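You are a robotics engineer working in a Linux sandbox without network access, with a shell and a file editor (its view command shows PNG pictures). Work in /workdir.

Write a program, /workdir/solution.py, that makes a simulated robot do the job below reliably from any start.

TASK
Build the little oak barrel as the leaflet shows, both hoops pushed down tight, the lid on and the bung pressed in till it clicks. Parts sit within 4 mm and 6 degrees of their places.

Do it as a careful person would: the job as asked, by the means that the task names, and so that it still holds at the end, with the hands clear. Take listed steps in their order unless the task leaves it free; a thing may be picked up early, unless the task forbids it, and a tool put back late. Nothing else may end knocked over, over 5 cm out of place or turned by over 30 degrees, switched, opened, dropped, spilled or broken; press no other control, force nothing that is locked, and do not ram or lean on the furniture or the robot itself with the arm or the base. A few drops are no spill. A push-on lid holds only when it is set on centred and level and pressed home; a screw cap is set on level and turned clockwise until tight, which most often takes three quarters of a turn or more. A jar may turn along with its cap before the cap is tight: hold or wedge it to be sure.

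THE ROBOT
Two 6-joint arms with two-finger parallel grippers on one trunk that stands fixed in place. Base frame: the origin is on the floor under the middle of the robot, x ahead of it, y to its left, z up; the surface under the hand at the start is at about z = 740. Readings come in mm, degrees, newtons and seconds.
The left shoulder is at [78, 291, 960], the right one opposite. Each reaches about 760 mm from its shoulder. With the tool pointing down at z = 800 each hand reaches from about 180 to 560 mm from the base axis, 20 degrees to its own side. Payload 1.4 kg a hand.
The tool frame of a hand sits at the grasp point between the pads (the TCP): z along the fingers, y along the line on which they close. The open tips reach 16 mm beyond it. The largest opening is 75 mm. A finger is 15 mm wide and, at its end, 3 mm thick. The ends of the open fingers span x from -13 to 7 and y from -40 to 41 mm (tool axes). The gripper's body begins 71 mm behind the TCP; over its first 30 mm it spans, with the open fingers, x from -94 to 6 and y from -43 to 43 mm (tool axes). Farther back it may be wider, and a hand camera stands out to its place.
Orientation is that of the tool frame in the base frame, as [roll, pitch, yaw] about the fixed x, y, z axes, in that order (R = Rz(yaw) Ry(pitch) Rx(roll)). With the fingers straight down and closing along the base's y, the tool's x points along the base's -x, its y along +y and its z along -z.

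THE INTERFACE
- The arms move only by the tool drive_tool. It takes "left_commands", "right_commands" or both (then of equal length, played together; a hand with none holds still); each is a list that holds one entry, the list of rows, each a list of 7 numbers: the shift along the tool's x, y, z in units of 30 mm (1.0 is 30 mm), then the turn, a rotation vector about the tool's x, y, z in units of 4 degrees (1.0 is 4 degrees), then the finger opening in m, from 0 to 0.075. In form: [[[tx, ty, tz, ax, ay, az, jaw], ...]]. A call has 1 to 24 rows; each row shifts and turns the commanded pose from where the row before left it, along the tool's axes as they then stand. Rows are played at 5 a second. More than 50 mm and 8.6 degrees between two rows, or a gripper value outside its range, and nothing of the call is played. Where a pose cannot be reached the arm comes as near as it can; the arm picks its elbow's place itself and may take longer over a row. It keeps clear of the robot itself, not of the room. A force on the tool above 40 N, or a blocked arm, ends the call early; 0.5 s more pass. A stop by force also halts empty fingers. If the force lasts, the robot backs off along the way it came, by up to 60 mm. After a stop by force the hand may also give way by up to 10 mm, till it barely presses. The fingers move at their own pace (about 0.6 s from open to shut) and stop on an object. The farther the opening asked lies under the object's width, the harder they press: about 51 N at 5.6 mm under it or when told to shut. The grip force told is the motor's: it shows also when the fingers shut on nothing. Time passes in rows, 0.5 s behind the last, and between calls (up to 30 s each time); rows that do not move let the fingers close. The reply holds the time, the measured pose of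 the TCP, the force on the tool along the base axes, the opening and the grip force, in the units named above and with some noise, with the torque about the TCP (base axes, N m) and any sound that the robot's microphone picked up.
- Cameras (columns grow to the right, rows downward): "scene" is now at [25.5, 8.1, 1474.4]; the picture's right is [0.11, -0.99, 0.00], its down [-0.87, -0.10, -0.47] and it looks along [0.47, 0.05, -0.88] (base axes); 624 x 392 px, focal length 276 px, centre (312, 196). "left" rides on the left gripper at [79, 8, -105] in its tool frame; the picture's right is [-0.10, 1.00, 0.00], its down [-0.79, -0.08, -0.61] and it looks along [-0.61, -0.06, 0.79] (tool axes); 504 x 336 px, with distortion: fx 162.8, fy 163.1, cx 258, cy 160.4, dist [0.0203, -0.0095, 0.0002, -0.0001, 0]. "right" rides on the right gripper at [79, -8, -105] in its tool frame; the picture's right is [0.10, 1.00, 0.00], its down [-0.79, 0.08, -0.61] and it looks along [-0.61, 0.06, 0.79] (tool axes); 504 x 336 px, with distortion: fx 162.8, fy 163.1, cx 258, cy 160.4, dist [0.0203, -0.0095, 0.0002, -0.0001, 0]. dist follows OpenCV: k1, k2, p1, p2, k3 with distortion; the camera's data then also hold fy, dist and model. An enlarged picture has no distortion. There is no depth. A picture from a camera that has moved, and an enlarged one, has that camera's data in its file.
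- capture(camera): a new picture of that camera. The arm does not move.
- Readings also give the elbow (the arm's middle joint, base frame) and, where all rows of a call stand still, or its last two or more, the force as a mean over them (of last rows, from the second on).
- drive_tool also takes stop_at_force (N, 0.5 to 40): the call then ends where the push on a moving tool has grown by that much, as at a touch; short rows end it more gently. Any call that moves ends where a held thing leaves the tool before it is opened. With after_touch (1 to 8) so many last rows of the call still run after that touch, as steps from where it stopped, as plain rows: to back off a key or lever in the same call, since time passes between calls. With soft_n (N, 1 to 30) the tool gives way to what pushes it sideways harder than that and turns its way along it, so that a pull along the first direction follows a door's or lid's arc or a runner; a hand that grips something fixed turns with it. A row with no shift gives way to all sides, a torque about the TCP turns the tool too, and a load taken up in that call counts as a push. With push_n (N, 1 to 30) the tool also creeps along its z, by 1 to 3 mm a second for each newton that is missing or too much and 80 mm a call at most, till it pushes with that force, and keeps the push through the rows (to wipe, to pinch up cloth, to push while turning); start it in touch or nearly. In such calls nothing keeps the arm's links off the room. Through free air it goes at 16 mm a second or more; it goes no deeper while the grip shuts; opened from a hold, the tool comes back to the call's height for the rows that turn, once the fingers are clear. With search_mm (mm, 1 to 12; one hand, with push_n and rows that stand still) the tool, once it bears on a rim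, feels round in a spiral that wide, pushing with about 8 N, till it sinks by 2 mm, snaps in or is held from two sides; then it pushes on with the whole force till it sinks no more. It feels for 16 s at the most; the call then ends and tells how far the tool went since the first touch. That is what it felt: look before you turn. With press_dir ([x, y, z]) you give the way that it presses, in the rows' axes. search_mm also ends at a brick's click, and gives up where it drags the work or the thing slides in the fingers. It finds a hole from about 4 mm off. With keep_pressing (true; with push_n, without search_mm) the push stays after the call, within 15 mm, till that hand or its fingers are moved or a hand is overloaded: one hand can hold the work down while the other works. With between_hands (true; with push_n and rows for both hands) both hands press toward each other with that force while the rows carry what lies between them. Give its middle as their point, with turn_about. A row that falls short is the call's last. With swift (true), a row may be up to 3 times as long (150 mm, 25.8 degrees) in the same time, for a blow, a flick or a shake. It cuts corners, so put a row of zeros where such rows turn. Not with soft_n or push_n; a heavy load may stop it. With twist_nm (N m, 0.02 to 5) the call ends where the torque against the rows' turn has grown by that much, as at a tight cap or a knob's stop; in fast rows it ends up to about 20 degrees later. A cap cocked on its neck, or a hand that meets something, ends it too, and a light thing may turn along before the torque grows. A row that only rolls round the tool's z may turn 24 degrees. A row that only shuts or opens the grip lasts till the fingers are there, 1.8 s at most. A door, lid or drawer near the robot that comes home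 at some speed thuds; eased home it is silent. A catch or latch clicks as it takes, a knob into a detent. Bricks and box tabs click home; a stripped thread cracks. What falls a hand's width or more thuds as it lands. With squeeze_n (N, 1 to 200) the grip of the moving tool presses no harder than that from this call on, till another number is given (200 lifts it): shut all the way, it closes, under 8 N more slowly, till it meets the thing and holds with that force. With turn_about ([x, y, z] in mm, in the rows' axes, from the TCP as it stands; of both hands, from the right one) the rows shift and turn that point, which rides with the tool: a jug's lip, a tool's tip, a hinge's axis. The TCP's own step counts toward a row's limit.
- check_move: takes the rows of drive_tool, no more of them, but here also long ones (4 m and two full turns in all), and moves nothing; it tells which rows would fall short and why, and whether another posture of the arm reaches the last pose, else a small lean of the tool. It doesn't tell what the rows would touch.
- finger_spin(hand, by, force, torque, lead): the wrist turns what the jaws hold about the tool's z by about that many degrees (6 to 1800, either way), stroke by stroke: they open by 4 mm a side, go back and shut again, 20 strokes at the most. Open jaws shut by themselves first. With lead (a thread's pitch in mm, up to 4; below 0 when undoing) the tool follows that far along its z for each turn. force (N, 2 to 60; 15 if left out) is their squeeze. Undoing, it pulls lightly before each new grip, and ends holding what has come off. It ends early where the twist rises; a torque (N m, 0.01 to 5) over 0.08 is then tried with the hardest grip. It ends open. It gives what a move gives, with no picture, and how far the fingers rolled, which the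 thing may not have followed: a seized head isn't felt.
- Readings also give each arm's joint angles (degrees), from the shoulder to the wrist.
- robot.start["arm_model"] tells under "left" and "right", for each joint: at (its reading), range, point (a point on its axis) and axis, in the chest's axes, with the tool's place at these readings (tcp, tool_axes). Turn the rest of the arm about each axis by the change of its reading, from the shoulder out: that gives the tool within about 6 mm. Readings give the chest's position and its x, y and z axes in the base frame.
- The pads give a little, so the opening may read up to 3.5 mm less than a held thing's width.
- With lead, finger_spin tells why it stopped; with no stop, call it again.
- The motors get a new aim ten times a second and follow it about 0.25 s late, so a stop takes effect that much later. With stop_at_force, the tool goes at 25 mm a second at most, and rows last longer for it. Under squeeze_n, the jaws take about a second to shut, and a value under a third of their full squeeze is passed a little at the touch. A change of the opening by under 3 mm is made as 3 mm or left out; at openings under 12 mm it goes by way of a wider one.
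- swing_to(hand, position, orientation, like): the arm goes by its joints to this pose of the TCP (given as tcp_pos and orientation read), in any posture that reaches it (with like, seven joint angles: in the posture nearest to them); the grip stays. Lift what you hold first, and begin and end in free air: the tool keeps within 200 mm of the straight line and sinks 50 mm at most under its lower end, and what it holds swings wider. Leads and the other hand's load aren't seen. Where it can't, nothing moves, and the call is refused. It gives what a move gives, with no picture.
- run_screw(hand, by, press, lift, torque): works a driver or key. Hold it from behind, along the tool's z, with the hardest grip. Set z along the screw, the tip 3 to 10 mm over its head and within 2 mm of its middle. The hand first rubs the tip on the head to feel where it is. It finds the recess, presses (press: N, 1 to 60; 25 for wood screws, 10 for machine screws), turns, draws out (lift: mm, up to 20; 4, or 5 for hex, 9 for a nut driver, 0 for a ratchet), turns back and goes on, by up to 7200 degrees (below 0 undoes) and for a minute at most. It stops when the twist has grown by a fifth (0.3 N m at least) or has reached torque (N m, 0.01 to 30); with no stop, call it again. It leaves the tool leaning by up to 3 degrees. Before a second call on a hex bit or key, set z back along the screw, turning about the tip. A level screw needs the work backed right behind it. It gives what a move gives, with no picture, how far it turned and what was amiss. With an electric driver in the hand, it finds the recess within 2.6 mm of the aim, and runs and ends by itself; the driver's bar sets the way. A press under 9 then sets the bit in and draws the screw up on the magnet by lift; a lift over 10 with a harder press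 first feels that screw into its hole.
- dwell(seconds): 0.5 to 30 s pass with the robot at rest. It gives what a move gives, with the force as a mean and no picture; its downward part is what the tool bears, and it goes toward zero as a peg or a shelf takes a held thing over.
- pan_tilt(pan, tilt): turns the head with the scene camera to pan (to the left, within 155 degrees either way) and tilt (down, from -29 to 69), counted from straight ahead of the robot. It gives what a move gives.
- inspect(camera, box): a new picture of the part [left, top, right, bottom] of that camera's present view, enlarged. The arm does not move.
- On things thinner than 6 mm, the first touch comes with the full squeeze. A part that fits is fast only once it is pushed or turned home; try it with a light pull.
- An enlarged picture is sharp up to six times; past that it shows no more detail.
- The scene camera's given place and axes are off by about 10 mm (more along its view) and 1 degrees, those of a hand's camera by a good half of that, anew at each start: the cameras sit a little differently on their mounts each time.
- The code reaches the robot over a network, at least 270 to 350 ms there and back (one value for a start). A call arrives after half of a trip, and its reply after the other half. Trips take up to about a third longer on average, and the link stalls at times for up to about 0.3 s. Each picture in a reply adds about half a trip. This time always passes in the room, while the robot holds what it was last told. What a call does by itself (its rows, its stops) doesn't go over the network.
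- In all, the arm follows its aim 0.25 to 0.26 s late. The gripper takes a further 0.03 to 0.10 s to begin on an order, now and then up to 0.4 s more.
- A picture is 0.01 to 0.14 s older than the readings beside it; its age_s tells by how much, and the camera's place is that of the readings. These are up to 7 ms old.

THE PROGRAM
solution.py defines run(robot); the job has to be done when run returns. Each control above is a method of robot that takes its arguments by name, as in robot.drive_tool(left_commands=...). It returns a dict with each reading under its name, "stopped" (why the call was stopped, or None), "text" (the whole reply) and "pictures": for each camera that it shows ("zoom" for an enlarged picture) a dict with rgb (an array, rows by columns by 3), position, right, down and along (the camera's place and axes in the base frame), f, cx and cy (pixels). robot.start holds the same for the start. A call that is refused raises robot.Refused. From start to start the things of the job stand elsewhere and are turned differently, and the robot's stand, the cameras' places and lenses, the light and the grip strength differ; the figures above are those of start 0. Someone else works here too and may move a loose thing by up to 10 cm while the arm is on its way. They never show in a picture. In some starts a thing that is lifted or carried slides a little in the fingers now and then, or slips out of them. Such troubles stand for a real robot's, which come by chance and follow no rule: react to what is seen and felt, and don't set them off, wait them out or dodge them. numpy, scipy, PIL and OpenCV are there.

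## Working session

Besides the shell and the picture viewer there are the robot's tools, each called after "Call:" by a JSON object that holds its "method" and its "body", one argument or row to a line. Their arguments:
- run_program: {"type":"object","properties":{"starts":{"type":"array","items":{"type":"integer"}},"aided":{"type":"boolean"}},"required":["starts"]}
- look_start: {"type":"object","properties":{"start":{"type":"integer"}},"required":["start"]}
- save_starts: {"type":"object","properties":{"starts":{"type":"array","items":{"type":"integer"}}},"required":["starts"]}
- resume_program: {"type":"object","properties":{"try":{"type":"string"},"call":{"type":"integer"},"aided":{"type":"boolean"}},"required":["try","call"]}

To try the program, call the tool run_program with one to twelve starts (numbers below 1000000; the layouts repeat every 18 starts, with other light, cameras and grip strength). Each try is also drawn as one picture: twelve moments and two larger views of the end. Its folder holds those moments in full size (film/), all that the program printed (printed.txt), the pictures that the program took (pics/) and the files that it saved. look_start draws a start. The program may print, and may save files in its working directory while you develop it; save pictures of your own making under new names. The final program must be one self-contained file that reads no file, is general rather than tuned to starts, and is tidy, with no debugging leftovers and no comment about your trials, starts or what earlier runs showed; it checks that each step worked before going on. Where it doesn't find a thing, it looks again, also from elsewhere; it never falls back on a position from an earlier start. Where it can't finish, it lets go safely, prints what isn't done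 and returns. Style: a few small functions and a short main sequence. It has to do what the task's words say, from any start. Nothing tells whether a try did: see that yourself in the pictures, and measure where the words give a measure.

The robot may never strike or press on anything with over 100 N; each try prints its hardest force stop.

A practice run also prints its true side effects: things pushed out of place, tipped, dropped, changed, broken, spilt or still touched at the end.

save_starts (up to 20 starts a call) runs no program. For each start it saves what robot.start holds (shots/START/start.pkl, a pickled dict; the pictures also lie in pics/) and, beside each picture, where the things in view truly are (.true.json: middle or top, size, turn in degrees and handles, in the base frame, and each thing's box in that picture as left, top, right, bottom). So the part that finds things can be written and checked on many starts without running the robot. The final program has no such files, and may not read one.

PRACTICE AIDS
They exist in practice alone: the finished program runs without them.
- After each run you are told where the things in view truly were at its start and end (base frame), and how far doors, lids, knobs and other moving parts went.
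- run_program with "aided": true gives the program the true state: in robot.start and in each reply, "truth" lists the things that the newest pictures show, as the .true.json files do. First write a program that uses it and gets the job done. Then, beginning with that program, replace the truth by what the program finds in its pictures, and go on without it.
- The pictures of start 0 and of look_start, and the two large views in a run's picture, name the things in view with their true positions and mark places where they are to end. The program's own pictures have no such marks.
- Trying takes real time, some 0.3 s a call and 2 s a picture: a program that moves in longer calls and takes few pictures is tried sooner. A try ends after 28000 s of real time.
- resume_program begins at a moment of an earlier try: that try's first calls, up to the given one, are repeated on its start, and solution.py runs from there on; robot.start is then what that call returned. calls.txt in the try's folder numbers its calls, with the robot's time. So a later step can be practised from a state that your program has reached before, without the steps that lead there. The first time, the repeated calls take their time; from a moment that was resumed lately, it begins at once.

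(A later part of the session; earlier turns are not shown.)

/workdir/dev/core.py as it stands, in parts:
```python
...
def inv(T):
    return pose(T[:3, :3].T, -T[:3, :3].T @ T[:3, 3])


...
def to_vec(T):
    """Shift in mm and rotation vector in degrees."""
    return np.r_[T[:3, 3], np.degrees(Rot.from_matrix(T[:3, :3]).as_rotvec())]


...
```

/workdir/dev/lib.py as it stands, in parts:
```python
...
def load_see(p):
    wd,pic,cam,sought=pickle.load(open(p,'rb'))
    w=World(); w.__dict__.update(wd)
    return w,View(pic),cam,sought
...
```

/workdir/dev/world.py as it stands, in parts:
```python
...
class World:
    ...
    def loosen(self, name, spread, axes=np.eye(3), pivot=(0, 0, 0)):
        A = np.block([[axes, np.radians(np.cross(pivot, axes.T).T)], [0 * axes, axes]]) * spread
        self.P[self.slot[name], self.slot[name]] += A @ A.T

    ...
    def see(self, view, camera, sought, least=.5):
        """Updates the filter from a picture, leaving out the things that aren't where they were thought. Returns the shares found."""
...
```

```bash
cd /workdir/dev; cat rig.py job.py dbg.py e6.py mk.sh
```

```text
class Trouble(Exception):
    """A step that didn't work."""


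class Rig:
    """The robot, moved and read in true coordinates."""

    def __init__(self, robot):
        self.robot, self.world, self.jaw = robot, World(), {h: 75. for h in SIDE}
        self.lens = {c: dict(p, size=np.array(p['rgb'].shape[1::-1])) for c, p in robot.start['pictures'].items()}
        self.note(robot.start)

    def note(self, reply):
        self.reply = reply
        self.read = {h: pose(Rot.from_euler('xyz', reply[h + '_orientation'], degrees=True).as_matrix(), reply[h + '_tcp_pos']) for h in SIDE}
        for h in SIDE:
            q = ik(h, self.read[h])
            told = np.delete(reply[h + '_joint angles'], 2)
            self.world.moved(h, q if q is not None and np.abs(q - told).max() < 1 else told, reply[h + '_finger_gap'])
        return reply

    def lost(self, hand):
        return bool(self.world.on(hand)) and self.world.gap[hand] < .7

    def play(self, paths, settle=1, **options):
        """Takes the hands through lists of read poses, one for each row."""
        n = max(map(len, paths.values())) + settle
        rows = {}
        for h, path in paths.items():
            path = [self.read[h], *path]
            path += path[-1:] * (n + 1 - len(path))
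            rows[h] = [[*map(float, to_vec(inv(a) @ b) / [30, 30, 30, 4, 4, 4]), self.jaw[h] / 1000] for a, b in zip(path, path[1:])]
        for i in range(0, n, 24):
            reply = self.note(self.robot.drive_tool(**{h + '_commands': [r[i:i + 24]] for h, r in rows.items()}, **options))
            if reply['stopped']:
                if 'stop_at_force' in options and not any(self.lost(h) for h in paths):
                    break
                raise Trouble(reply['stopped'])
        return reply

    def path(self, hand, goals, straight=False, mm=40., deg=7.5):
        """Read poses that lead through true poses, by the joints or in straight lines."""
        A, out = self.read[hand], []
        for goal in goals:
            B = self.world.reading_for(hand, goal)
            qa, qb = ik(hand, A), ik(hand, B)
            if qb is None:
                raise Trouble(f'the {hand} hand cannot reach {goal[:3, 3].round()}')
            at = (lambda t: between(A, B, t)) if straight or qa is None else (lambda t: fk(hand, qa + (qb - qa) * t))
            fine = [at(t) for t in np.linspace(0, 1, 9)]
            steps = np.array([to_vec(inv(a) @ b) for a, b in zip(fine, fine[1:])])
            n = int(8 * max(np.linalg.norm(steps[:, :3], axis=1).max() / mm, np.linalg.norm(steps[:, 3:], axis=1).max() / deg)) + 1
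            out += [at((i + 1) / n) for i in range(n)]
            A = B
        return out

    def swing(self, **goals):
        return self.play({h: self.path(h, g if isinstance(g, list) else [g]) for h, g in goals.items()})

    def go(self, hand, goal, vias=()):
        return self.swing(**{hand: route(self.world, hand, goal, self.jaw[hand], vias)})

    def slide(self, hand, *goals, mm=15., deg=4., **options):
        return self.play({hand: self.path(hand, goals, True, mm, deg)}, **options)

    def grip(self, hand, jaw, **options):
        self.jaw[hand] = jaw
        return self.play({hand: []}, settle=3, **options)[hand + '_finger_gap']

    def picture(self, camera, points=None, border=10):
        """An enlarged picture of the part of a camera's view that holds the points."""
        lens = self.lens[camera.split()[0]]
        low, high = np.zeros(2), lens['size']
        if points is not None:
            c = apply(inv(self.world.pose(camera)), points)
            uv = lens['f'] * c[:, :2] / np.maximum(c[:, 2:], 1) + (lens['cx'], lens['cy'])
            low, high = np.clip(uv.min(0) - border, 0, lens['size']), np.clip(uv.max(0) + border, 0, lens['size'])
        half = lens['size'] / 2 * np.clip(((high - low) / lens['size']).max(), 1 / 6, .98)
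        middle = np.clip((low + high) / 2, half, lens['size'] - half)
        pic = self.robot.inspect(camera=camera.split()[0], box=[*map(float, middle - half), *map(float, middle + half)])['pictures']['zoom']
        if camera == 'scene':
            self.world.head = pose(np.c_[pic['right'], pic['down'], pic['along']], pic['position'])
        return View(pic)

    def look(self, camera, *names, border=10):
        """Looks at some parts (or with none, at the whole view) and updates all that is in the picture. Returns the share found of the first."""
        view = self.picture(camera, np.concatenate([self.world.points(n) for n in names]) if names else None, border)
        empty = [h for h in SIDE if h not in self.world.parent.values()]
        shares = self.world.see(view, camera, [*self.world.parent, *empty])
        return shares[names[0]] or 0 if names else 0

    def check(self, camera, name, *others):
        if self.look(camera, name, *others) < .5:
            raise Trouble(f'the {kind_of(name)} is not where it was')

MEETING = {-1: shift(330, 140, 950) @ turn('z', 105) @ turn('y', -40) @ turn('x', -10),
           1: shift(283, 115, 927) @ turn('z', 72) @ turn('y', -53) @ turn('x', -12)}
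WIDTH = {'stave': 47.5, 'foot': 2.6, 'large hoop': 2.6, 'small hoop': 2.6, 'lid': 10, 'bung': 29}
STAVES = [n for n in PARTS if kind_of(n) == 'stave']
FLOOR, TOP = 4, 164
HEEL = (-6, 0, -80)


def mirrored(T, side):
    return T if side > 0 else MIRROR @ T @ MIRROR


def face_grip(way, back=0.):
    """The hand on the top end of a stave, a finger on each face."""
    return shift(-5.7, 0, 70) @ turn('y', -13) @ shift(z=back) @ turn('x', 180) @ turn('z', 90 * way) @ turn('y', -20) @ shift(5.5)


def seat(azimuth, out=0., up=0., lean=1.5):
    """A stave's pose in the foot's frame."""
    return turn('z', azimuth) @ shift(47 + out, 0, FLOOR + up) @ turn('y', lean) @ inv(shift(*HEEL))


def holding(world, name, T):
    """The hand's pose that brings the part it holds to T."""
    return T @ inv(world.local[name])


def survey(rig):
    """Checks the parts with the head camera, and looks for those that are missing."""
    w = rig.world
    rig.swing(**{h: route(w, h, rest(h) if w.on(h) else down(150, 560 * s, 990, 70 * s, 10), rig.jaw[h]) for h, s in SIDE.items()})
    rig.note(rig.robot.pan_tilt(pan=0, tilt=62))
    rig.picture('scene')
    views = [rig.picture('scene', [(x, y + d, 750) for x in (160, 720) for d in (-200, 200)], 0) for y in (-430, 430, 0)]
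    for view in views:
        near = [n for n in w.on(None) if nearest_view(w, views, 'scene', w.pose(n)[:3, 3]) is view]
        for name, share in w.see(view, 'scene', near).items():
            if share is not None and share < .5:
                w.parent.pop(name)
    for name in PARTS:
        if name not in w.parent:
            found = find(w, views, 'scene', name)
            log('find', name, found and to_vec(w.pose(name)))


def calibrate(rig):
    for jaw, spot in ((75, (330, 330, 920, 0, 0)), (14, (380, 170, 880, -30, 15)), (75, (300, 400, 870, 35, -10))):
        rig.jaw = {h: jaw for h in SIDE}
        rig.swing(**{h: mirrored(down(*spot), s) for h, s in SIDE.items()})
        for h in SIDE:
            rig.look(h + ' camera')
    rig.swing(**{h: rest(h) for h in SIDE})


def regard(rig, name, *others, border=10):
    """Looks at a part in the hand, which may have slid between the fingers."""
    w = rig.world
    L = inv(w.local[name])
    w.loosen(name, [2, .1, 2, .3, 2, .3], L[:3, :3], L[:3, 3])
    rig.check(w.parent[name] + ' camera', name, *others, border=border)
    log('    in hand', to_vec(w.local[name] @ L))


def take(rig, name, hand, grip):
    """Grips a part that lies on the table, and lifts it."""
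    w, kind, camera = rig.world, kind_of(name), hand + ' camera'
    rig.jaw[hand] = JAW[kind]
    rig.go(hand, shift(z=70) @ w.pose(name) @ grip)
    rig.check(camera, name)
    rig.slide(hand, shift(z=26) @ w.pose(name) @ grip)
    rig.check(camera, name)
    rig.slide(hand, w.pose(name) @ grip, mm=5, stop_at_force=15)
    gap = rig.grip(hand, 0)
    state(rig, 'gripped', hand)
    w.attach(name, hand)
    w.loosen(name, [1.5, 1.5, 1.5, 3, 3, 3], pivot=grip[:3, 3])
    rig.slide(hand, shift(z=70) @ w.pose(hand), mm=15)
    rig.check(camera, name)
    state(rig, 'lifted', hand)
    log('in hand', to_vec(w.local[name] @ grip))


def put_down(rig, name, goal):
    w, hand, kind = rig.world, rig.world.parent[name], kind_of(name)
    rig.go(hand, holding(w, name, shift(z=50) @ goal))
    regard(rig, name)
    rig.slide(hand, holding(w, name, shift(z=10) @ goal))
    rig.slide(hand, holding(w, name, shift(z=-1.5) @ goal), mm=3, stop_at_force=10)
    state(rig, 'put', hand)
    rig.grip(hand, JAW[kind])
    w.put(name, goal, table_spread(kind, 4))
    rig.slide(hand, shift(z=70) @ w.pose(hand))
    rig.check(hand + ' camera', name)
    rig.go(hand, rest(hand))


def clear_site(rig):
    """Puts aside the parts that would be in the barrel's way, or out of reach behind it."""
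    w = rig.world
    for name in [n for n in w.on(None) if n != 'foot']:
        if distance(part_balls(w, [name]), BARREL) > 12 and choose_grip(w, name, SIDE, extra=BARREL)[0] > 12:
            continue
        y = w.pose(name)[1, 3]
        middle = np.median([w.pose(n)[1, 3] for n in STAVES]) if name in STAVES and abs(y) < 70 else 0
        _, hand, grip, _ = choose_grip(w, name, ['left' if y > middle else 'right'])
        goal = free_spot(w, name, hand, grip)
        log('aside', name, hand, goal[:3, 3])
        take(rig, name, hand, grip)
        put_down(rig, name, goal)


def set_foot(rig):
    """Sets the foot where both hands reach all round it, with a corner toward the robot."""
    w = rig.world
    w.turn_over('foot', turn('z', -45 * np.floor(heading(w.pose('foot')[:3, 0]) / 45)))
    _, hand, grip, goal = choose_grip(w, 'foot', SIDE, [SITE @ turn('z', 22.5)])
    take(rig, 'foot', hand, grip)
    put_down(rig, 'foot', goal)


def hand_over(rig, name, way):
    w, giver = rig.world, rig.world.parent[name]
    taker, side = OTHER[giver], SIDE[giver]
    if w.local[name][0, 2] > 0:
        w.turn_over(name, turn('x', 180))
    grip = lambda back: mirrored(face_grip(way, back), side)
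    rig.jaw[taker] = 38
    rig.go(giver, holding(w, name, mirrored(MEETING[way], side)))
    regard(rig, name)
    rig.go(taker, w.pose(name) @ grip(75))
    rig.look(taker + ' camera', name)
    rig.slide(taker, w.pose(name) @ grip(38))
    rig.look(taker + ' camera', name)
    rig.slide(taker, w.pose(name) @ grip(0), mm=8)
    gap = rig.grip(taker, 0)
    state(rig, 'both', taker, giver)
    w.attach(name, taker)
    w.loosen(name, [1, 1, 1, 1, 1.5, 1.5], pivot=(-3, 0, 60))
    rig.grip(giver, 70)
    rig.slide(giver, w.pose(giver) @ shift(z=-50), mm=20)
    rig.look(giver + ' camera', name)
    rig.look(taker + ' camera', name)
    log('in hand', to_vec(inv(grip(0)) @ inv(w.local[name])))
    rig.go(giver, rest(giver))


def insert(rig, name, azimuth):
    w, hand = rig.world, rig.world.parent[name]
    camera = hand + ' camera'
    at = lambda out, up, a=azimuth: holding(w, name, w.pose('foot') @ seat(a, out, up))
    rel = lambda: to_vec(inv(w.pose('foot') @ seat(azimuth, lean=0) @ shift(*HEEL)) @ w.pose(name) @ shift(*HEEL))
    rig.go(hand, at(40, 45), [at(70, 60, azimuth + d) for d in (-30, 30, -60, 60)])
    regard(rig, name, 'foot')
    rig.slide(hand, at(14, 30), mm=10)
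    rig.look(camera, 'foot', name)
    rig.slide(hand, at(3.5, 28), mm=5)
    rig.look(camera, 'foot', name)
    state(rig, f'above {rel()}', hand)
    rig.slide(hand, at(3.3, 25), at(3, 14), at(1.5, 6), mm=3, stop_at_force=10)
    state(rig, f'in {rel()}', hand)
    rig.slide(hand, at(.5, -1.5), mm=2, stop_at_force=8)
    state(rig, f'seated {rel()}', hand)
    rig.grip(hand, 28)
    w.attach(name, 'foot')
    w.loosen('foot', [.5, .5, 0, 0, 0, .3])
    for n in w.on('foot'):
        w.loosen(n, [.5, .5, .3, .7, 1, .7], pivot=HEEL)
    rig.slide(hand, shift(*45 * (w.pose(name) @ turn('y', -13))[:3, 2]) @ w.pose(hand), mm=10)
    share = rig.look(camera, name, 'foot')
    log('stands', share, rel())
    rig.go(hand, rest(hand))


def stand_stave(rig):
    """Picks a stave up by its edges, passes it to the other hand and stands it in the groove, working from the far side to the near."""
    w = rig.world
    loose = {h: [n for n in STAVES if w.parent[n] is None and w.pose(n)[1, 3] * s > 0] for h, s in SIDE.items()}
    giver = max(SIDE, key=lambda h: len(loose[h]))
    name = min(loose[giver], key=lambda n: abs(w.pose(n)[1, 3]))
    taken = [round(heading(w.local[n][:3, 3]) / 45) % 8 for n in w.on('foot')]
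    slots = sorted((45 * k for k in range(8) if k not in taken), key=lambda a: -SIDE[giver] * heading((w.pose('foot') @ turn('z', a))[:3, 0]))
    azimuth = slots[len(loose[giver]) - 1]
    way = max((1, -1), key=lambda way: margin(OTHER[giver], w.pose('foot') @ seat(azimuth, 40, 45) @ mirrored(face_grip(way), SIDE[giver])))
    log('==', name, giver, azimuth, way)
    take(rig, name, giver, choose_grip(w, name, [giver])[2])
    hand_over(rig, name, way)
    insert(rig, name, azimuth)


def recover(rig):
    w = rig.world
    for hand in SIDE:
        if rig.lost(hand):
            w.parent.pop(w.on(hand)[0])
            rig.jaw[hand] = 40
    survey(rig)
    for hand in SIDE:
        rig.go(hand, rest(hand))

import pickle, time
np.set_printoptions(precision=1, suppress=True, linewidth=170)


class Counted:
    def __init__(self, robot, n=0):
        self._r, self.n, self.start, self.Refused = robot, n, robot.start, robot.Refused

    def __getattr__(self, k):
        f = getattr(self._r, k)
        def g(*a, **kw):
            self.n += 1
            self.last = f(*a, **kw)
            r = self.last
            extra = [l for l in r.get('text', '').split('\n') if l and not l.startswith(('left_', 'right_', 'time_s', 'chest', 'head pan'))] if k in ('drive_tool', 'dwell') else []
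            if extra or r.get('stopped'):
                log(f'   !! [{self.n}]', r.get('stopped'), '|', ' / '.join(extra)[:300])
            return self.last
        return g


def overlay(w, view, camera, names):
    E, owner, _ = w.measure(view, camera, names)
    im = view.rgb.copy()
    if len(E):
        for (u, v), k in zip(E[:, 4:6], match(view, E, 3)):
            cv2.circle(im, (int(u + .5), int(v + .5)), 0, (0, 255, 255) if abs(k) < 1.2 else (255, 0, 0), -1)
    return im


_see = World.see
CUR = {}


def see(self, view, camera, sought, *a, **kw):
    n = CUR['rig'].robot.n
    if CUR.get('keep'):
        pickle.dump((self.__dict__, dict(rgb=view.rgb, f=view.f, cx=view.centre[0] + .5, cy=view.centre[1] + .5), camera, list(sought)), open(f'see{n:03d}.pkl', 'wb'))
    C0 = inv(self.pose(camera))
    before = {k: C0 @ self.pose(k) for k in sought}
    shares = _see(self, view, camera, sought, *a, **kw)
    C1 = inv(self.pose(camera))
    out = []
    for k, v in shares.items():
        if v is not None:
            d = to_vec(inv(before[k]) @ C1 @ self.pose(k))
            out.append(f"{k.replace('stave ', 's').replace(' hoop', '')} {v:.2f}/{np.linalg.norm(d[:3]):.1f}/{np.linalg.norm(d[3:]):.1f}")
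    log(f'  [{n}] {camera}:', ', '.join(out))
    cv2.imwrite(f'o{n:03d}.jpg', overlay(self, view, camera, list(sought))[..., ::-1], [cv2.IMWRITE_JPEG_QUALITY, 92])
    return shares


World.see = see


def log(*a):
    with open('log.txt', 'a') as f:
        print(*a, file=f)


def dump(rig, tag):
    d = {k: v for k, v in rig.__dict__.items() if k not in ('robot', 'world')}
    pickle.dump((rig.robot.n, d, rig.world.__dict__), open(f'ck_{tag}.pkl', 'wb'))
    log(f'checkpoint {tag} at call {rig.robot.n}')


def begin(robot, path=None):
    if path is None:
        rig = Rig(Counted(robot))
    else:
        n, d, wd = pickle.load(open(path, 'rb'))
        rig = Rig.__new__(Rig)
        rig.__dict__.update(d)
        rig.world = World()
        rig.world.__dict__.update(wd)
        rig.robot = Counted(robot, n)
    CUR['rig'] = rig
    return rig


def state(rig, tag, *hands):
    r = rig.reply
    for h in hands:
        log(f'{tag} [{rig.robot.n}] {h} at', rig.world.pose(h)[:3, 3], 'F', r[h + '_force'], 'gap', r[h + '_finger_gap'], 'grip', r[h + '_grasp_force'], r['stopped'] or '')

def run(robot):
    rig = begin(robot, '/workdir/runs/015_start4/ck_s2.pkl')
    CUR['keep'] = True
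    w = rig.world
    w.mat = None
    while len(w.on('foot')) < 8:
        try:
            stand_stave(rig)
            dump(rig, f's{len(w.on("foot"))}')
        except Trouble as e:
            log('TROUBLE', e)
            dump(rig, f't{rig.robot.n}')
            recover(rig)
            if rig.robot.n > 450: break
#!/bin/bash
cd /workdir/dev; cat core.py vis.py parts.py world.py find.py plan.py rig.py job.py dbg.py $1 > ../solution.py; python3 -c "import ast;ast.parse(open('../solution.py').read())"
```

Call:
{"method": "resume_program", "body": {
  "try": "015_start4",
  "call": 115
}}

```text
start 4: the program crashed; ended at 218 s after 9 calls; force stops 0; side effects: ab stave0 is still touched; picture: runs/016_start4/film.png
truly, at the start (base frame, mm): barrel foot middle [315.0, -60.0, 752.0], turned 85.0 degrees; oak stave middle [338.0, -186.0, 751.0], turned -159.0 degrees; oak stave middle [300.0, -300.0, 751.0], turned -148.0 degrees; oak stave middle [310.0, -375.0, 751.0], turned -177.0 degrees; oak stave middle [384.0, -485.0, 751.0], turned 165.0 degrees; oak stave middle [309.0, 51.0, 751.0], turned -148.0 degrees; oak stave middle [362.0, 138.0, 751.0], turned -148.0 degrees; oak stave middle [338.0, 224.0, 751.0], turned 126.0 degrees; oak stave middle [327.0, 335.0, 751.0], turned 147.0 degrees; large hoop middle [534.0, 145.0, 748.0], turned -170.0 degrees; small hoop middle [541.0, 346.0, 748.0], turned 26.0 degrees; barrel lid middle [538.0, -135.0, 755.0], turned -42.0 degrees; cork bung middle [617.0, -365.0, 755.0], turned -24.0 degrees
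truly, at the end (base frame, mm): barrel foot middle [324.0, 5.0, 752.0], turned 68.0 degrees; oak stave middle [277.0, -111.0, 926.0], turned -72.0 degrees; oak stave middle [300.0, -300.0, 751.0], turned -148.0 degrees; oak stave middle [310.0, -375.0, 751.0], turned -177.0 degrees; oak stave middle [384.0, -485.0, 751.0], turned 165.0 degrees; oak stave middle [371.0, 402.0, 751.0], turned 60.0 degrees; oak stave middle [375.0, 26.0, 824.0], turned 23.0 degrees; oak stave middle [345.0, 56.0, 824.0], turned 68.0 degrees; oak stave middle [327.0, 335.0, 751.0], turned 147.0 degrees; large hoop middle [534.0, 145.0, 748.0], turned -170.0 degrees; small hoop middle [541.0, 346.0, 748.0], turned 26.0 degrees; barrel lid middle [538.0, -135.0, 755.0], turned -42.0 degrees; cork bung middle [617.0, -365.0, 755.0], turned -24.0 degrees
Traceback (most recent call last):
  File "solution.py", line 1107, in run
    stand_stave(rig)
    ~~~~~~~~~~~^^^^^
  File "solution.py", line 1001, in stand_stave
    hand_over(rig, name, way)
    ~~~~~~~~~^^^^^^^^^^^^^^^^
  File "solution.py", line 944, in hand_over
    regard(rig, name)
    ~~~~~~^^^^^^^^^^^
  File "solution.py", line 875, in regard
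    rig.check(w.parent[name] + ' camera', name, *others, border=border)
    ~~~~~~~~~^^^^^^^^^^^^^^^^^^^^^^^^^^^^^^^^^^^^^^^^^^^^^^^^^^^^^^^^^^
TypeError: Rig.check() got an unexpected keyword argument 'border'
```

```bash
cd /workdir/dev; sed -i "s/def regard(rig, name, \*others, border=10):/def regard(rig, name, *others):/; s/rig.check(w.parent\[name\] + ' camera', name, \*others, border=border)/rig.check(w.parent[name] + ' camera', name, *others)/" job.py; ./mk.sh e6.py; cat ../runs/016_start4/log.txt; python3 -m pyflakes ../solution.py 2>&1 | head
```

```text
== stave 2 right 315 1
   !! [116] None | right joints allow a turn about the tool's z of: [90.0, -150.0]
  [117] right camera: foot 0.45/1.4/0.3, s2 0.99/1.6/0.3, s6 1.00/2.0/0.2, right 0.98/0.1/0.0
   !! [118] None | right joints allow a turn about the tool's z of: [90.0, -150.0]
  [119] right camera: foot 0.33/0.6/0.1, s2 0.99/0.4/0.1, s6 0.56/0.4/0.1, right 0.97/0.1/0.0
   !! [120] None | right joints allow a turn about the tool's z of: [90.0, -150.0]
   !! [121] None | right joints allow a turn about the tool's z of: [90.0, -150.0]
gripped [121] right at [ 342.9 -192.6  759.8] F [-0.1, -0.5, 2.6] gap 47.3 grip 56.1 
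   !! [122] None | right joints allow a turn about the tool's z of: [90.0, -150.0]
  [123] right camera: foot 0.77/1.2/0.2, lid 0.84/0.6/0.2, large 1.00/0.9/0.2, s2 0.87/0.8/0.2, s4 0.59/1.0/0.2, s6 1.00/1.1/0.2
lifted [123] right at [ 342.8 -192.5  827.6] F [0.3, 0.3, -2.3] gap 47.3 grip 55.9 
in hand [ 0.6  0.2 -0.6  0.2  0.  -0.3]
   !! [124] None | right joints allow a turn about the tool's z of: [220.0, -20.0]
python3.13: No module named pyflakes
```

Call:
{"method": "resume_program", "body": {
  "try": "015_start4",
  "call": 115
}}

```text
start 4: the program crashed; ended at 516 s after 184 calls; force stops 0; side effects: ab stave3 is still touched; picture: runs/017_start4/film.png
truly, at the start (base frame, mm): barrel foot middle [315.0, -60.0, 752.0], turned 85.0 degrees; oak stave middle [338.0, -186.0, 751.0], turned -159.0 degrees; oak stave middle [300.0, -300.0, 751.0], turned -148.0 degrees; oak stave middle [310.0, -375.0, 751.0], turned -177.0 degrees; oak stave middle [384.0, -485.0, 751.0], turned 165.0 degrees; oak stave middle [309.0, 51.0, 751.0], turned -148.0 degrees; oak stave middle [362.0, 138.0, 751.0], turned -148.0 degrees; oak stave middle [338.0, 224.0, 751.0], turned 126.0 degrees; oak stave middle [327.0, 335.0, 751.0], turned 147.0 degrees; large hoop middle [534.0, 145.0, 748.0], turned -170.0 degrees; small hoop middle [541.0, 346.0, 748.0], turned 26.0 degrees; barrel lid middle [538.0, -135.0, 755.0], turned -42.0 degrees; cork bung middle [617.0, -365.0, 755.0], turned -24.0 degrees
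truly, at the end (base frame, mm): barrel foot middle [324.0, 5.0, 752.0], turned 68.0 degrees; oak stave middle [376.0, -16.0, 824.0], turned -22.0 degrees; oak stave middle [346.0, -46.0, 824.0], turned -67.0 degrees; oak stave middle [303.0, -47.0, 824.0], turned -112.0 degrees; oak stave middle [308.0, -332.0, 955.0], turned 80.0 degrees; oak stave middle [273.0, 26.0, 824.0], turned 158.0 degrees; oak stave middle [376.0, 27.0, 824.0], turned 23.0 degrees; oak stave middle [345.0, 57.0, 824.0], turned 68.0 degrees; oak stave middle [302.0, 56.0, 824.0], turned 113.0 degrees; large hoop middle [534.0, 145.0, 748.0], turned -170.0 degrees; small hoop middle [541.0, 346.0, 748.0], turned 26.0 degrees; barrel lid middle [538.0, -135.0, 755.0], turned -42.0 degrees; cork bung middle [617.0, -365.0, 755.0], turned -24.0 degrees
Traceback (most recent call last):
  File "solution.py", line 1107, in run
    stand_stave(rig)
    ~~~~~~~~~~~^^^^^
  File "solution.py", line 994, in stand_stave
    name = min(loose[giver], key=lambda n: abs(w.pose(n)[1, 3]))
ValueError: min() iterable argument is empty
```

```bash
cd /workdir/dev; grep -v "joints allow a turn about the tool's z of: \[[-0-9., ]*\]$" ../runs/017_start4/log.txt | cut -c1-220 | tail -120
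```

```text
stands 1.0 [ 0.5  0.4  1.6  0.1  1.5 -0.2]
checkpoint s3 at call 149
== stave 6 right 270 -1
  [151] right camera: s4 0.99/1.5/0.3, s6 1.00/1.7/0.3, right 0.95/0.1/0.0
  [153] right camera: s4 0.91/0.6/0.2, s6 0.99/0.6/0.1, right 0.93/0.1/0.0
gripped [155] right at [ 302.7 -308.2  760.6] F [0.3, 0.8, 0.4] gap 47.4 grip 56.1 
  [157] right camera: s4 1.00/1.1/0.2, s6 0.91/0.6/0.2, s7 0.52/1.3/0.2
lifted [157] right at [ 302.1 -307.7  828.8] F [0.4, 0.1, -3.1] gap 47.4 grip 55.5 
in hand [-0.4  0.1 -0.2 -0.  -0.1  0.1]
  [159] right camera: foot 0.52/2.9/0.2, large 0.94/3.7/0.2, small 0.93/4.3/0.3, s6 0.87/0.1/0.1
    in hand [ 0.1  0.  -0.   0.1  0.   0. ]
  [161] left camera: lid 0.95/2.6/0.3, s4 1.00/2.1/0.3, s6 0.91/0.6/0.5, s7 0.85/2.7/0.3, bung 0.90/3.3/0.3
  [163] left camera: lid 0.98/2.0/0.2, s4 1.00/2.1/0.2, s6 0.95/1.6/0.2, s7 0.79/2.5/0.2, bung 0.87/2.6/0.2, left 0.06/0.0/0.0
both [165] left at [324.4 -93.3 993.3] F [-0.8, 0.9, -0.1] gap 14.3 grip 56.2 
both [165] right at [ 327.1 -149.5  953.1] F [0.1, -0.6, -0.6] gap 47.3 grip 55.8 
  [168] right camera: foot 0.37/0.2/0.1, large 0.93/0.2/0.1, small 0.88/0.2/0.1, s5 0.83/0.2/0.1, s6 0.89/0.8/0.4, right 0.02/0.0/0.0
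  [169] left camera: lid 1.00/0.8/0.1, s4 0.96/1.0/0.1, s6 0.74/0.5/0.4, s7 0.74/1.1/0.1, bung 0.90/1.1/0.3, right 0.09/0.4/0.1
in hand [ 1.   0.1  0.5 -0.3  0.1  0.1]
  [172] left camera: foot 0.58/1.6/0.3, lid 0.98/1.6/0.3, large 0.67/2.0/0.3, small 0.83/2.4/0.3, s0 1.00/1.2/0.3, s1 0.95/1.2/0.2, s2 0.92/1.0/0.3, s3 0.79/2.1/0.3, s5 0.93/2.0/0.3, s6 0.81/0.4/0.1
    in hand [ 0.1  0.  -0.4  0.   0.   0.1]
  [174] left camera: foot 0.68/1.6/0.3, lid 1.00/2.3/0.2, large 0.42/1.5/0.2, small 0.84/1.1/0.2, s0 1.00/1.5/0.2, s1 0.93/1.4/0.3, s2 0.86/1.7/0.3, s3 0.86/0.9/0.2, s5 0.95/0.9/0.2, s6 0.79/0.1/0.1
  [176] left camera: foot 0.73/0.7/0.1, lid 1.00/1.1/0.1, small 0.90/0.8/0.1, s0 0.84/0.7/0.1, s1 0.94/0.6/0.1, s2 0.62/0.7/0.1, s3 0.84/0.5/0.1, s5 0.97/0.5/0.1, s6 0.82/0.0/0.0
above [ 3.8 -1.1 28.3 -0.2  1.7 -0.1] [176] left at [346.2 -55.1 918.6] F [1.8, -2.1, 0.1] gap 14.3 grip 56.3 
in [ 1.4 -0.3  6.9 -0.1  1.3 -0.1] [177] left at [345.3 -51.7 897.2] F [0.9, -0.1, 0.1] gap 14.3 grip 55.5 
seated [ 0.8  0.5  0.6 -0.1  1.2 -0.1] [178] left at [346.  -50.8 890.9] F [-0.3, -1.4, 3.7] gap 14.3 grip 55.9 
  [181] left camera: foot 0.79/1.3/0.2, lid 0.99/1.7/0.2, s0 0.24/1.0/0.2, s1 0.87/1.0/0.1, s5 0.97/1.1/0.2, s6 0.88/0.6/0.6, left 0.96/0.0/0.0
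stands 0.8849557522123894 [ 0.6  0.3  0.2 -0.1  1.7 -0.5]
checkpoint s4 at call 182
== stave 5 left 90 -1
  [184] left camera: s3 0.98/0.7/0.1, s5 1.00/0.7/0.1, left 0.95/0.0/0.0
  [186] left camera: s3 1.00/0.2/0.1, s5 1.00/0.2/0.1, left 0.90/0.0/0.0
gripped [188] left at [335.2 332.7 760.6] F [2.1, 0.4, -0.5] gap 47.4 grip 56.3 
  [190] left camera: foot 0.60/0.3/0.1, small 0.35/0.6/0.1, s3 0.97/0.6/0.1, s5 0.96/0.3/0.3
lifted [190] left at [335.5 332.1 828.4] F [0.9, -0.5, -2.2] gap 47.4 grip 56.0 
in hand [-0.1 -0.1  0.  -0.3 -0.4 -0.1]
  [192] left camera: foot 0.16/2.0/0.3, lid 0.96/3.1/0.3, s5 0.87/0.1/0.1, bung 0.88/4.1/0.4
    in hand [ 0.1  0.   0.  -0.  -0.  -0. ]
  [194] right camera: large 0.84/1.7/0.2, small 0.89/2.2/0.2, s1 1.00/1.2/0.2, s3 0.97/2.2/0.2, s5 0.93/1.4/0.3
  [196] right camera: large 0.87/2.6/0.2, small 0.90/3.3/0.2, s1 1.00/1.8/0.2, s3 0.98/3.1/0.2, s5 0.93/2.1/0.2, right 0.00/0.0/0.0
both [198] right at [325.4  93.2 996.3] F [-0.9, -1.6, 0.9] gap 14.3 grip 56.5 
both [198] left at [326.5 149.2 955.9] F [1.0, 1.6, -0.6] gap 47.4 grip 55.9 
  [201] left camera: foot 0.54/1.4/0.2, lid 0.96/2.2/0.2, s4 0.66/2.6/0.2, s5 0.98/1.5/0.4, bung 0.93/3.0/0.2, left 0.00/0.0/0.0
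  [202] right camera: large 0.87/1.5/0.1, small 0.91/1.7/0.1, s1 1.00/1.0/0.2, s3 0.90/1.5/0.1, s5 0.75/0.6/0.2, left 0.02/0.5/0.2
in hand [-0.3 -0.2  0.3  0.6 -0.2 -0.2]
  [205] right camera: foot 0.60/0.6/0.1, lid 1.00/0.6/0.1, large 0.93/0.6/0.1, small 0.92/0.7/0.1, s0 0.82/0.7/0.1, s1 0.95/0.6/0.1, s2 0.82/0.6/0.1, s3 0.68/0.7/0.1, s5 0.83/0.1/0.0, s6 0.90/0.4/0.1
    in hand [-0. -0. -0. -0. -0. -0.]
  [207] right camera: foot 0.74/1.6/0.2, lid 1.00/1.7/0.2, small 0.91/3.1/0.2, s0 0.47/1.7/0.2, s1 0.81/1.8/0.2, s2 0.73/1.6/0.2, s3 0.71/3.0/0.2, s5 0.76/0.0/0.0, s6 0.93/1.6/0.3
  [209] right camera: foot 0.67/0.4/0.0, lid 0.99/0.4/0.0, small 0.92/0.4/0.0, s0 0.39/0.3/0.0, s2 0.77/0.3/0.0, s3 0.71/0.4/0.0, s5 0.76/0.0/0.0, s6 0.94/0.3/0.0
above [ 3.2  0.1 29.1  0.2  1.8  0.1] [209] right at [305.2  48.1 920.3] F [0.6, 0.6, -0.5] gap 14.3 grip 55.7 
in [ 1.8 -1.2  7.5 -0.5  1.3 -0. ] [210] right at [305.8  45.8 898.7] F [-1.9, -1.6, -0.1] gap 14.3 grip 56.1 
seated [ 0.6 -0.9  0.1 -0.1  1.4 -0.1] [211] right at [307.   45.1 891.3] F [0.3, 1.0, 3.7] gap 14.3 grip 56.4 
  [214] right camera: foot 0.81/0.8/0.1, lid 1.00/0.8/0.1, large 0.68/1.2/0.1, small 0.96/1.6/0.1, s0 0.22/0.7/0.1, s3 0.92/1.6/0.1, s5 0.88/1.4/0.3, s6 0.94/0.8/0.1, right 1.00/0.0/0.0
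stands 0.8760330578512396 [ 0.9 -0.9 -0.6  0.1  1.7  0.3]
checkpoint s5 at call 215
== stave 4 right 225 -1
  [217] right camera: s4 0.99/1.7/0.2, s7 0.87/1.8/0.1, right 1.00/0.0/0.0
  [219] right camera: s4 0.99/0.3/0.1, s7 0.66/0.3/0.1, right 0.96/0.0/0.0
gripped [221] right at [ 313.4 -383.9  760.4] F [-0.4, 0.3, 0.5] gap 47.4 grip 55.7 
  [223] right camera: lid 0.97/0.9/0.2, s4 0.90/0.8/0.2, s7 0.97/0.5/0.2
lifted [223] right at [ 312.6 -383.8  829.2] F [-0.4, -0.5, -2.1] gap 47.4 grip 55.8 
in hand [-0.2  0.1 -0.4  0.  -0.1 -0. ]
  [225] right camera: foot 0.42/1.6/0.2, large 0.95/2.5/0.2, small 0.95/3.1/0.2, s4 0.84/0.1/0.1
    in hand [-0.   0.  -0.1  0.  -0.1  0. ]
  [227] left camera: lid 0.94/2.6/0.3, s4 0.93/1.3/0.6, s6 1.00/1.7/0.3, s7 0.78/2.5/0.3, bung 0.93/3.1/0.4
  [229] left camera: lid 0.95/2.5/0.2, s4 0.93/1.9/0.2, s6 1.00/1.8/0.2, s7 0.68/3.2/0.2, bung 0.86/3.2/0.1, left 0.09/0.0/0.0
both [231] left at [325.9 -93.4 995.5] F [0.9, -0.4, 1.4] gap 14.3 grip 56.6 
both [231] right at [ 327.9 -149.3  953.8] F [0.1, 0.0, -1.7] gap 47.4 grip 55.3 
  [234] right camera: foot 0.36/0.8/0.1, large 0.94/0.9/0.1, small 0.88/1.0/0.1, s4 0.90/0.9/0.5, s5 0.90/0.8/0.1, right 0.02/0.0/0.0
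  [235] left camera: lid 1.00/1.0/0.1, s4 0.74/0.7/0.2, s6 1.00/0.6/0.1, s7 0.76/1.2/0.1, bung 0.90/1.3/0.2, right 0.10/0.7/0.1
in hand [ 0.3  0.2  0.   0.1 -0.3  0. ]
  [238] left camera: foot 0.46/0.9/0.1, lid 0.97/0.8/0.1, large 0.68/1.1/0.1, s0 0.64/1.0/0.1, s1 0.96/0.9/0.1, s2 1.00/0.8/0.1, s4 0.80/0.2/0.2, s5 0.95/0.9/0.4, s6 0.93/0.8/0.1, s7 0.80/0.6/0.1
    in hand [ 0.3 -0.  -0.3  0.  -0.1  0.1]
  [240] left camera: foot 0.53/1.0/0.2, large 0.90/1.3/0.2, s0 0.54/1.1/0.2, s1 1.00/0.9/0.2, s2 0.52/1.2/0.2, s4 0.80/0.0/0.1, s5 0.80/1.0/0.4, s6 0.81/1.3/0.2, s7 0.97/2.7/0.2
  [242] left camera: foot 0.59/0.5/0.1, large 0.91/0.3/0.1, s0 0.63/0.4/0.1, s1 1.00/0.3/0.1, s2 0.46/0.4/0.1, s4 0.80/0.0/0.0, s5 0.89/0.5/0.3, s7 0.94/1.0/0.1
above [ 3.   0.5 27.8  0.1  1.4 -0.2] [242] left at [305.8 -49.7 918.8] F [0.9, -1.6, -0.5] gap 14.3 grip 56.6 
in [ 1.1 -0.5  8.3 -0.   1.6 -0.1] [243] left at [305.8 -48.1 899.2] F [0.1, -1.0, -0.2] gap 14.3 grip 55.8 
   !! [244] stopped in row 6 (left hand): the force on the tool changed by as much as was asked; the commanded pose now lies on the row's line, as far along as the tool got | left joints allow a turn about the tool's z o
seated [1.2 2.  0.8 0.5 1.2 0. ] [244] left at [307.1 -47.8 891.7] F [1.8, -1.8, 1.5] gap 14.3 grip 55.8 stopped in row 6 (left hand): the force on the tool changed by as much as was asked; the commanded pose now lies on
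  [247] left camera: foot 0.23/0.2/0.1, large 0.97/0.2/0.0, s1 1.00/0.3/0.2, s2 0.17/0.2/0.1, s4 0.82/1.1/1.0, s5 0.83/0.1/0.1, left 1.00/0.0/0.0
stands 0.8235294117647058 [ 0.4  1.1  0.7  0.4  2.1 -0.4]
checkpoint s6 at call 248
== stave 3 left 135 -1
  [250] left camera: s3 1.00/1.7/0.3, left 1.00/0.0/0.0
  [252] left camera: s3 1.00/0.3/0.1, left 0.95/0.0/0.0
gripped [254] left at [380.9 399.1 759.8] F [-1.0, -0.2, 0.6] gap 47.4 grip 55.5 
  [256] left camera: foot 0.82/0.6/0.1, small 0.53/0.5/0.1, s3 0.95/0.9/0.2
lifted [256] left at [380.9 400.1 828.7] F [0.1, 0.1, -1.0] gap 47.4 grip 56.2 
in hand [-0.7 -0.1 -1.2 -0.1 -0.  -0. ]
  [258] left camera: foot 0.45/2.2/0.3, lid 0.97/3.1/0.3, s3 0.88/0.2/0.2, s5 0.77/1.8/0.3, bung 0.86/4.0/0.3
    in hand [ 0.1 -0.   0.1 -0.1 -0.2 -0. ]
  [260] right camera: large 0.85/1.7/0.1, small 0.89/1.9/0.1, s1 1.00/1.2/0.2, s3 0.96/1.7/0.5, s5 1.00/1.5/0.1
  [262] right camera: large 0.89/0.6/0.0, small 0.88/0.6/0.1, s1 1.00/0.4/0.0, s3 0.96/0.4/0.1, right 0.00/0.0/0.0
both [264] right at [325.5  90.3 996.8] F [0.2, -0.8, -0.1] gap 14.3 grip 56.1 
both [264] left at [327.5 146.5 954.4] F [1.0, 0.7, -0.3] gap 47.4 grip 55.6 
  [267] left camera: foot 0.60/0.9/0.1, lid 0.95/1.6/0.1, s3 0.98/1.2/0.2, s4 0.92/0.9/0.2, s5 0.77/0.7/0.1, bung 0.90/2.1/0.1, left 0.00/0.0/0.0
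  [268] right camera: large 0.89/1.7/0.1, small 0.90/2.0/0.1, s1 1.00/1.2/0.2, s3 0.80/1.7/0.5, left 0.02/1.4/0.1
in hand [-0.7 -0.3 -0.6  0.2  0.   0. ]
  [271] right camera: foot 0.52/1.3/0.1, large 0.50/1.4/0.1, small 0.87/1.2/0.1, s0 0.97/1.3/0.3, s1 1.00/1.1/0.2, s2 1.00/1.1/0.3, s3 0.81/0.6/0.1, s4 0.89/1.5/0.4, s5 0.93/1.0/0.1, s6 0.96/1.3/0.1
    in hand [ 0.3 -0.  -0.6  0.  -0.1 -0.1]
  [273] right camera: foot 0.51/1.2/0.2, large 0.42/1.9/0.2, small 0.85/2.3/0.2, s0 0.93/1.2/0.3, s1 0.69/1.2/0.2, s2 1.00/1.2/0.3, s3 0.82/0.1/0.1, s4 0.96/1.1/0.3, s5 0.94/1.1/0.2, s6 0.98/1.1/0.1
  [275] right camera: foot 0.48/0.5/0.1, small 0.77/0.9/0.1, s0 1.00/0.5/0.1, s1 0.57/0.6/0.1, s2 1.00/0.5/0.1, s3 0.77/0.0/0.0, s4 0.92/0.5/0.0, s6 0.98/0.5/0.1
above [ 2.1 -1.2 28.3  0.   1.7  0.3] [275] right at [279.7  16.8 920. ] F [-1.8, -2.0, 0.7] gap 14.3 grip 56.0 
in [ 2.4 -0.4  5.9  0.   1.4  0.1] [276] right at [279.8  15.8 897.6] F [-0.6, 1.0, 0.8] gap 14.3 grip 56.6 
seated [ 1.2 -0.7  0.5 -0.4  1.5  0.1] [277] right at [280.6  14.7 892.2] F [0.7, 1.7, 6.2] gap 14.3 grip 55.7 
  [280] right camera: foot 0.41/0.3/0.1, large 0.76/0.6/0.1, s1 0.17/0.3/0.1, s2 1.00/0.4/0.4, s3 0.88/1.1/0.5, s4 0.69/0.3/0.2, s6 1.00/0.3/0.3, right 1.00/0.0/0.0
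stands 0.8793103448275862 [ 0.5 -1.  -0.4 -0.2  1.8  0.4]
checkpoint s7 at call 281
== stave 7 right 180 -1
  [283] right camera: s7 0.99/1.5/0.2, right 1.00/0.0/0.0
  [285] right camera: s7 0.99/0.3/0.1, right 0.98/0.0/0.0
gripped [287] right at [ 386.7 -494.1  759.6] F [-0.5, 0.1, 1.5] gap 47.3 grip 56.2 
  [289] right camera: lid 0.94/0.8/0.1, s7 0.89/1.4/0.8
lifted [289] right at [ 387.5 -494.3  829.5] F [0.2, 0.0, -0.4] gap 47.3 grip 56.4 
in hand [-0.8  0.2 -1.1  0.8 -0.1  0.2]
  [291] right camera: foot 0.49/1.4/0.2, large 0.94/1.9/0.2, small 0.90/2.3/0.2, s3 0.75/1.3/0.2, s4 0.83/1.2/0.1, s7 0.39/0.0/0.0
TROUBLE the stave is not where it was
checkpoint t291 at call 291
  [297] scene: bung 0.91/0.1/0.1
  [297] scene: small 0.95/0.1/0.0
  [297] scene: foot 0.67/0.3/0.0, lid 0.97/0.1/0.0, large 0.93/0.1/0.0
```

View /workdir/runs/017_start4/o291.jpg

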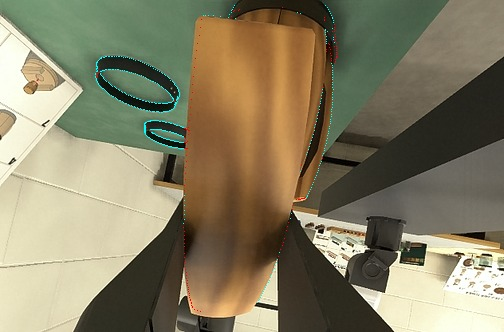

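```bash
cd /workdir/runs/017_start4; python3 -c "
from PIL import Image
im=Image.open('film.png'); print(im.size)
"; ls film | head -20; cat calls.txt | sed -n '283,300p' | cut -c1-200
```

```text
(1280, 1000)
00_197s.png
01_224s.png
02_236s.png
03_264s.png
04_295s.png
05_312s.png
06_346s.png
07_366s.png
08_411s.png
09_458s.png
10_484s.png
11_516s.png
283 490.8 s inspect
284 492.7 s drive_tool
285 493.1 s inspect
286 495.6 s drive_tool
287 497.2 s drive_tool
288 499.3 s drive_tool
289 499.6 s inspect
290 503.6 s drive_tool
291 503.9 s inspect
292 508.2 s drive_tool
293 509.5 s pan_tilt
294 509.8 s inspect
295 510.4 s inspect
296 510.9 s inspect
297 511.4 s inspect
298 514.8 s drive_tool
299 516.0 s drive_tool
```

```bash
cd /workdir/dev; cat lib.py; cat > t9.py <<'E'
from lib import *
import copy
w,view,camera,sought=load_see('/workdir/runs/017_start4/see291.pkl')
name='stave 7'
L=inv(w.local[name])
for sp in ([0]*6,[4,.2,4,.5,4,.5],[8,.3,8,1,8,1]):
    v=copy.deepcopy(w)
    v.loosen(name,sp,L[:3,:3],L[:3,3])
    print(v.see(view,camera,[name]), to_vec(v.local[name]@L))
    v=copy.deepcopy(w)
    v.loosen(name,sp,L[:3,:3],L[:3,3])
    print(v.see(view,camera,sought)[name], to_vec(v.local[name]@L))
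E
python3 t9.py
```

```text
import pickle, json, glob, time
for f in 'core vis parts world find plan'.split():
    exec(open(f'/workdir/dev/{f}.py').read())
def load_survey(p):
    wd, vs = pickle.load(open(p,'rb'))
    w = World(); w.__dict__.update(wd)
    views=[]
    for d in vs:
        views.append(View(dict(rgb=d['rgb'], f=d['f'], cx=d['centre'][0]+.5, cy=d['centre'][1]+.5)))
    return w, views
def truth(n):
    out={}
    for f in glob.glob(f'/workdir/shots/{n}/pics/*.true.json'):
        for t in json.load(open(f))['things']:
            out[(t['name'],)+tuple(t['centre'])]=t
    return list(out.values())
def overlay(w, view, camera, names, scale=1):
    E,owner,_=w.measure(view,camera,names)
    im=cv2.resize(view.rgb,None,fx=scale,fy=scale,interpolation=cv2.INTER_CUBIC)
    if len(E):
        d=match(view,E,3)
        for (u,v),k in zip(E[:,4:6],d):
            cv2.circle(im,(int((u+.5)*scale),int((v+.5)*scale)),0 if scale==1 else 1,(0,255,255) if abs(k)<1.2 else (255,0,0),-1)
    return im
def save(p, im): cv2.imwrite(p, np.ascontiguousarray(im[...,::-1]))
np.set_printoptions(precision=2, suppress=True, linewidth=170)
def load_see(p):
    wd,pic,cam,sought=pickle.load(open(p,'rb'))
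    w=World(); w.__dict__.update(wd)
    return w,View(pic),cam,sought
def load_ck(p):
    n,d,wd=pickle.load(open(p,'rb')); w=World(); w.__dict__.update(wd); return w
{'stave 7': np.float64(0.3853211009174312)} [0. 0. 0. 0. 0. 0.]
0.3853211009174312 [ 0. -0.  0. -0.  0.  0.]
{'stave 7': np.float64(0.6176470588235294)} [-0.36 -0.43 -0.72  0.27  0.48 -0.15]
0.6274509803921569 [-0.37 -0.39 -0.58  0.27  0.65 -0.25]
{'stave 7': np.float64(0.8367346938775511)} [ 0.38 -0.47 -0.2   1.51 -2.06 -0.31]
0.8350515463917526 [ 0.38 -0.47 -0.21  1.51 -2.05 -0.3 ]
```

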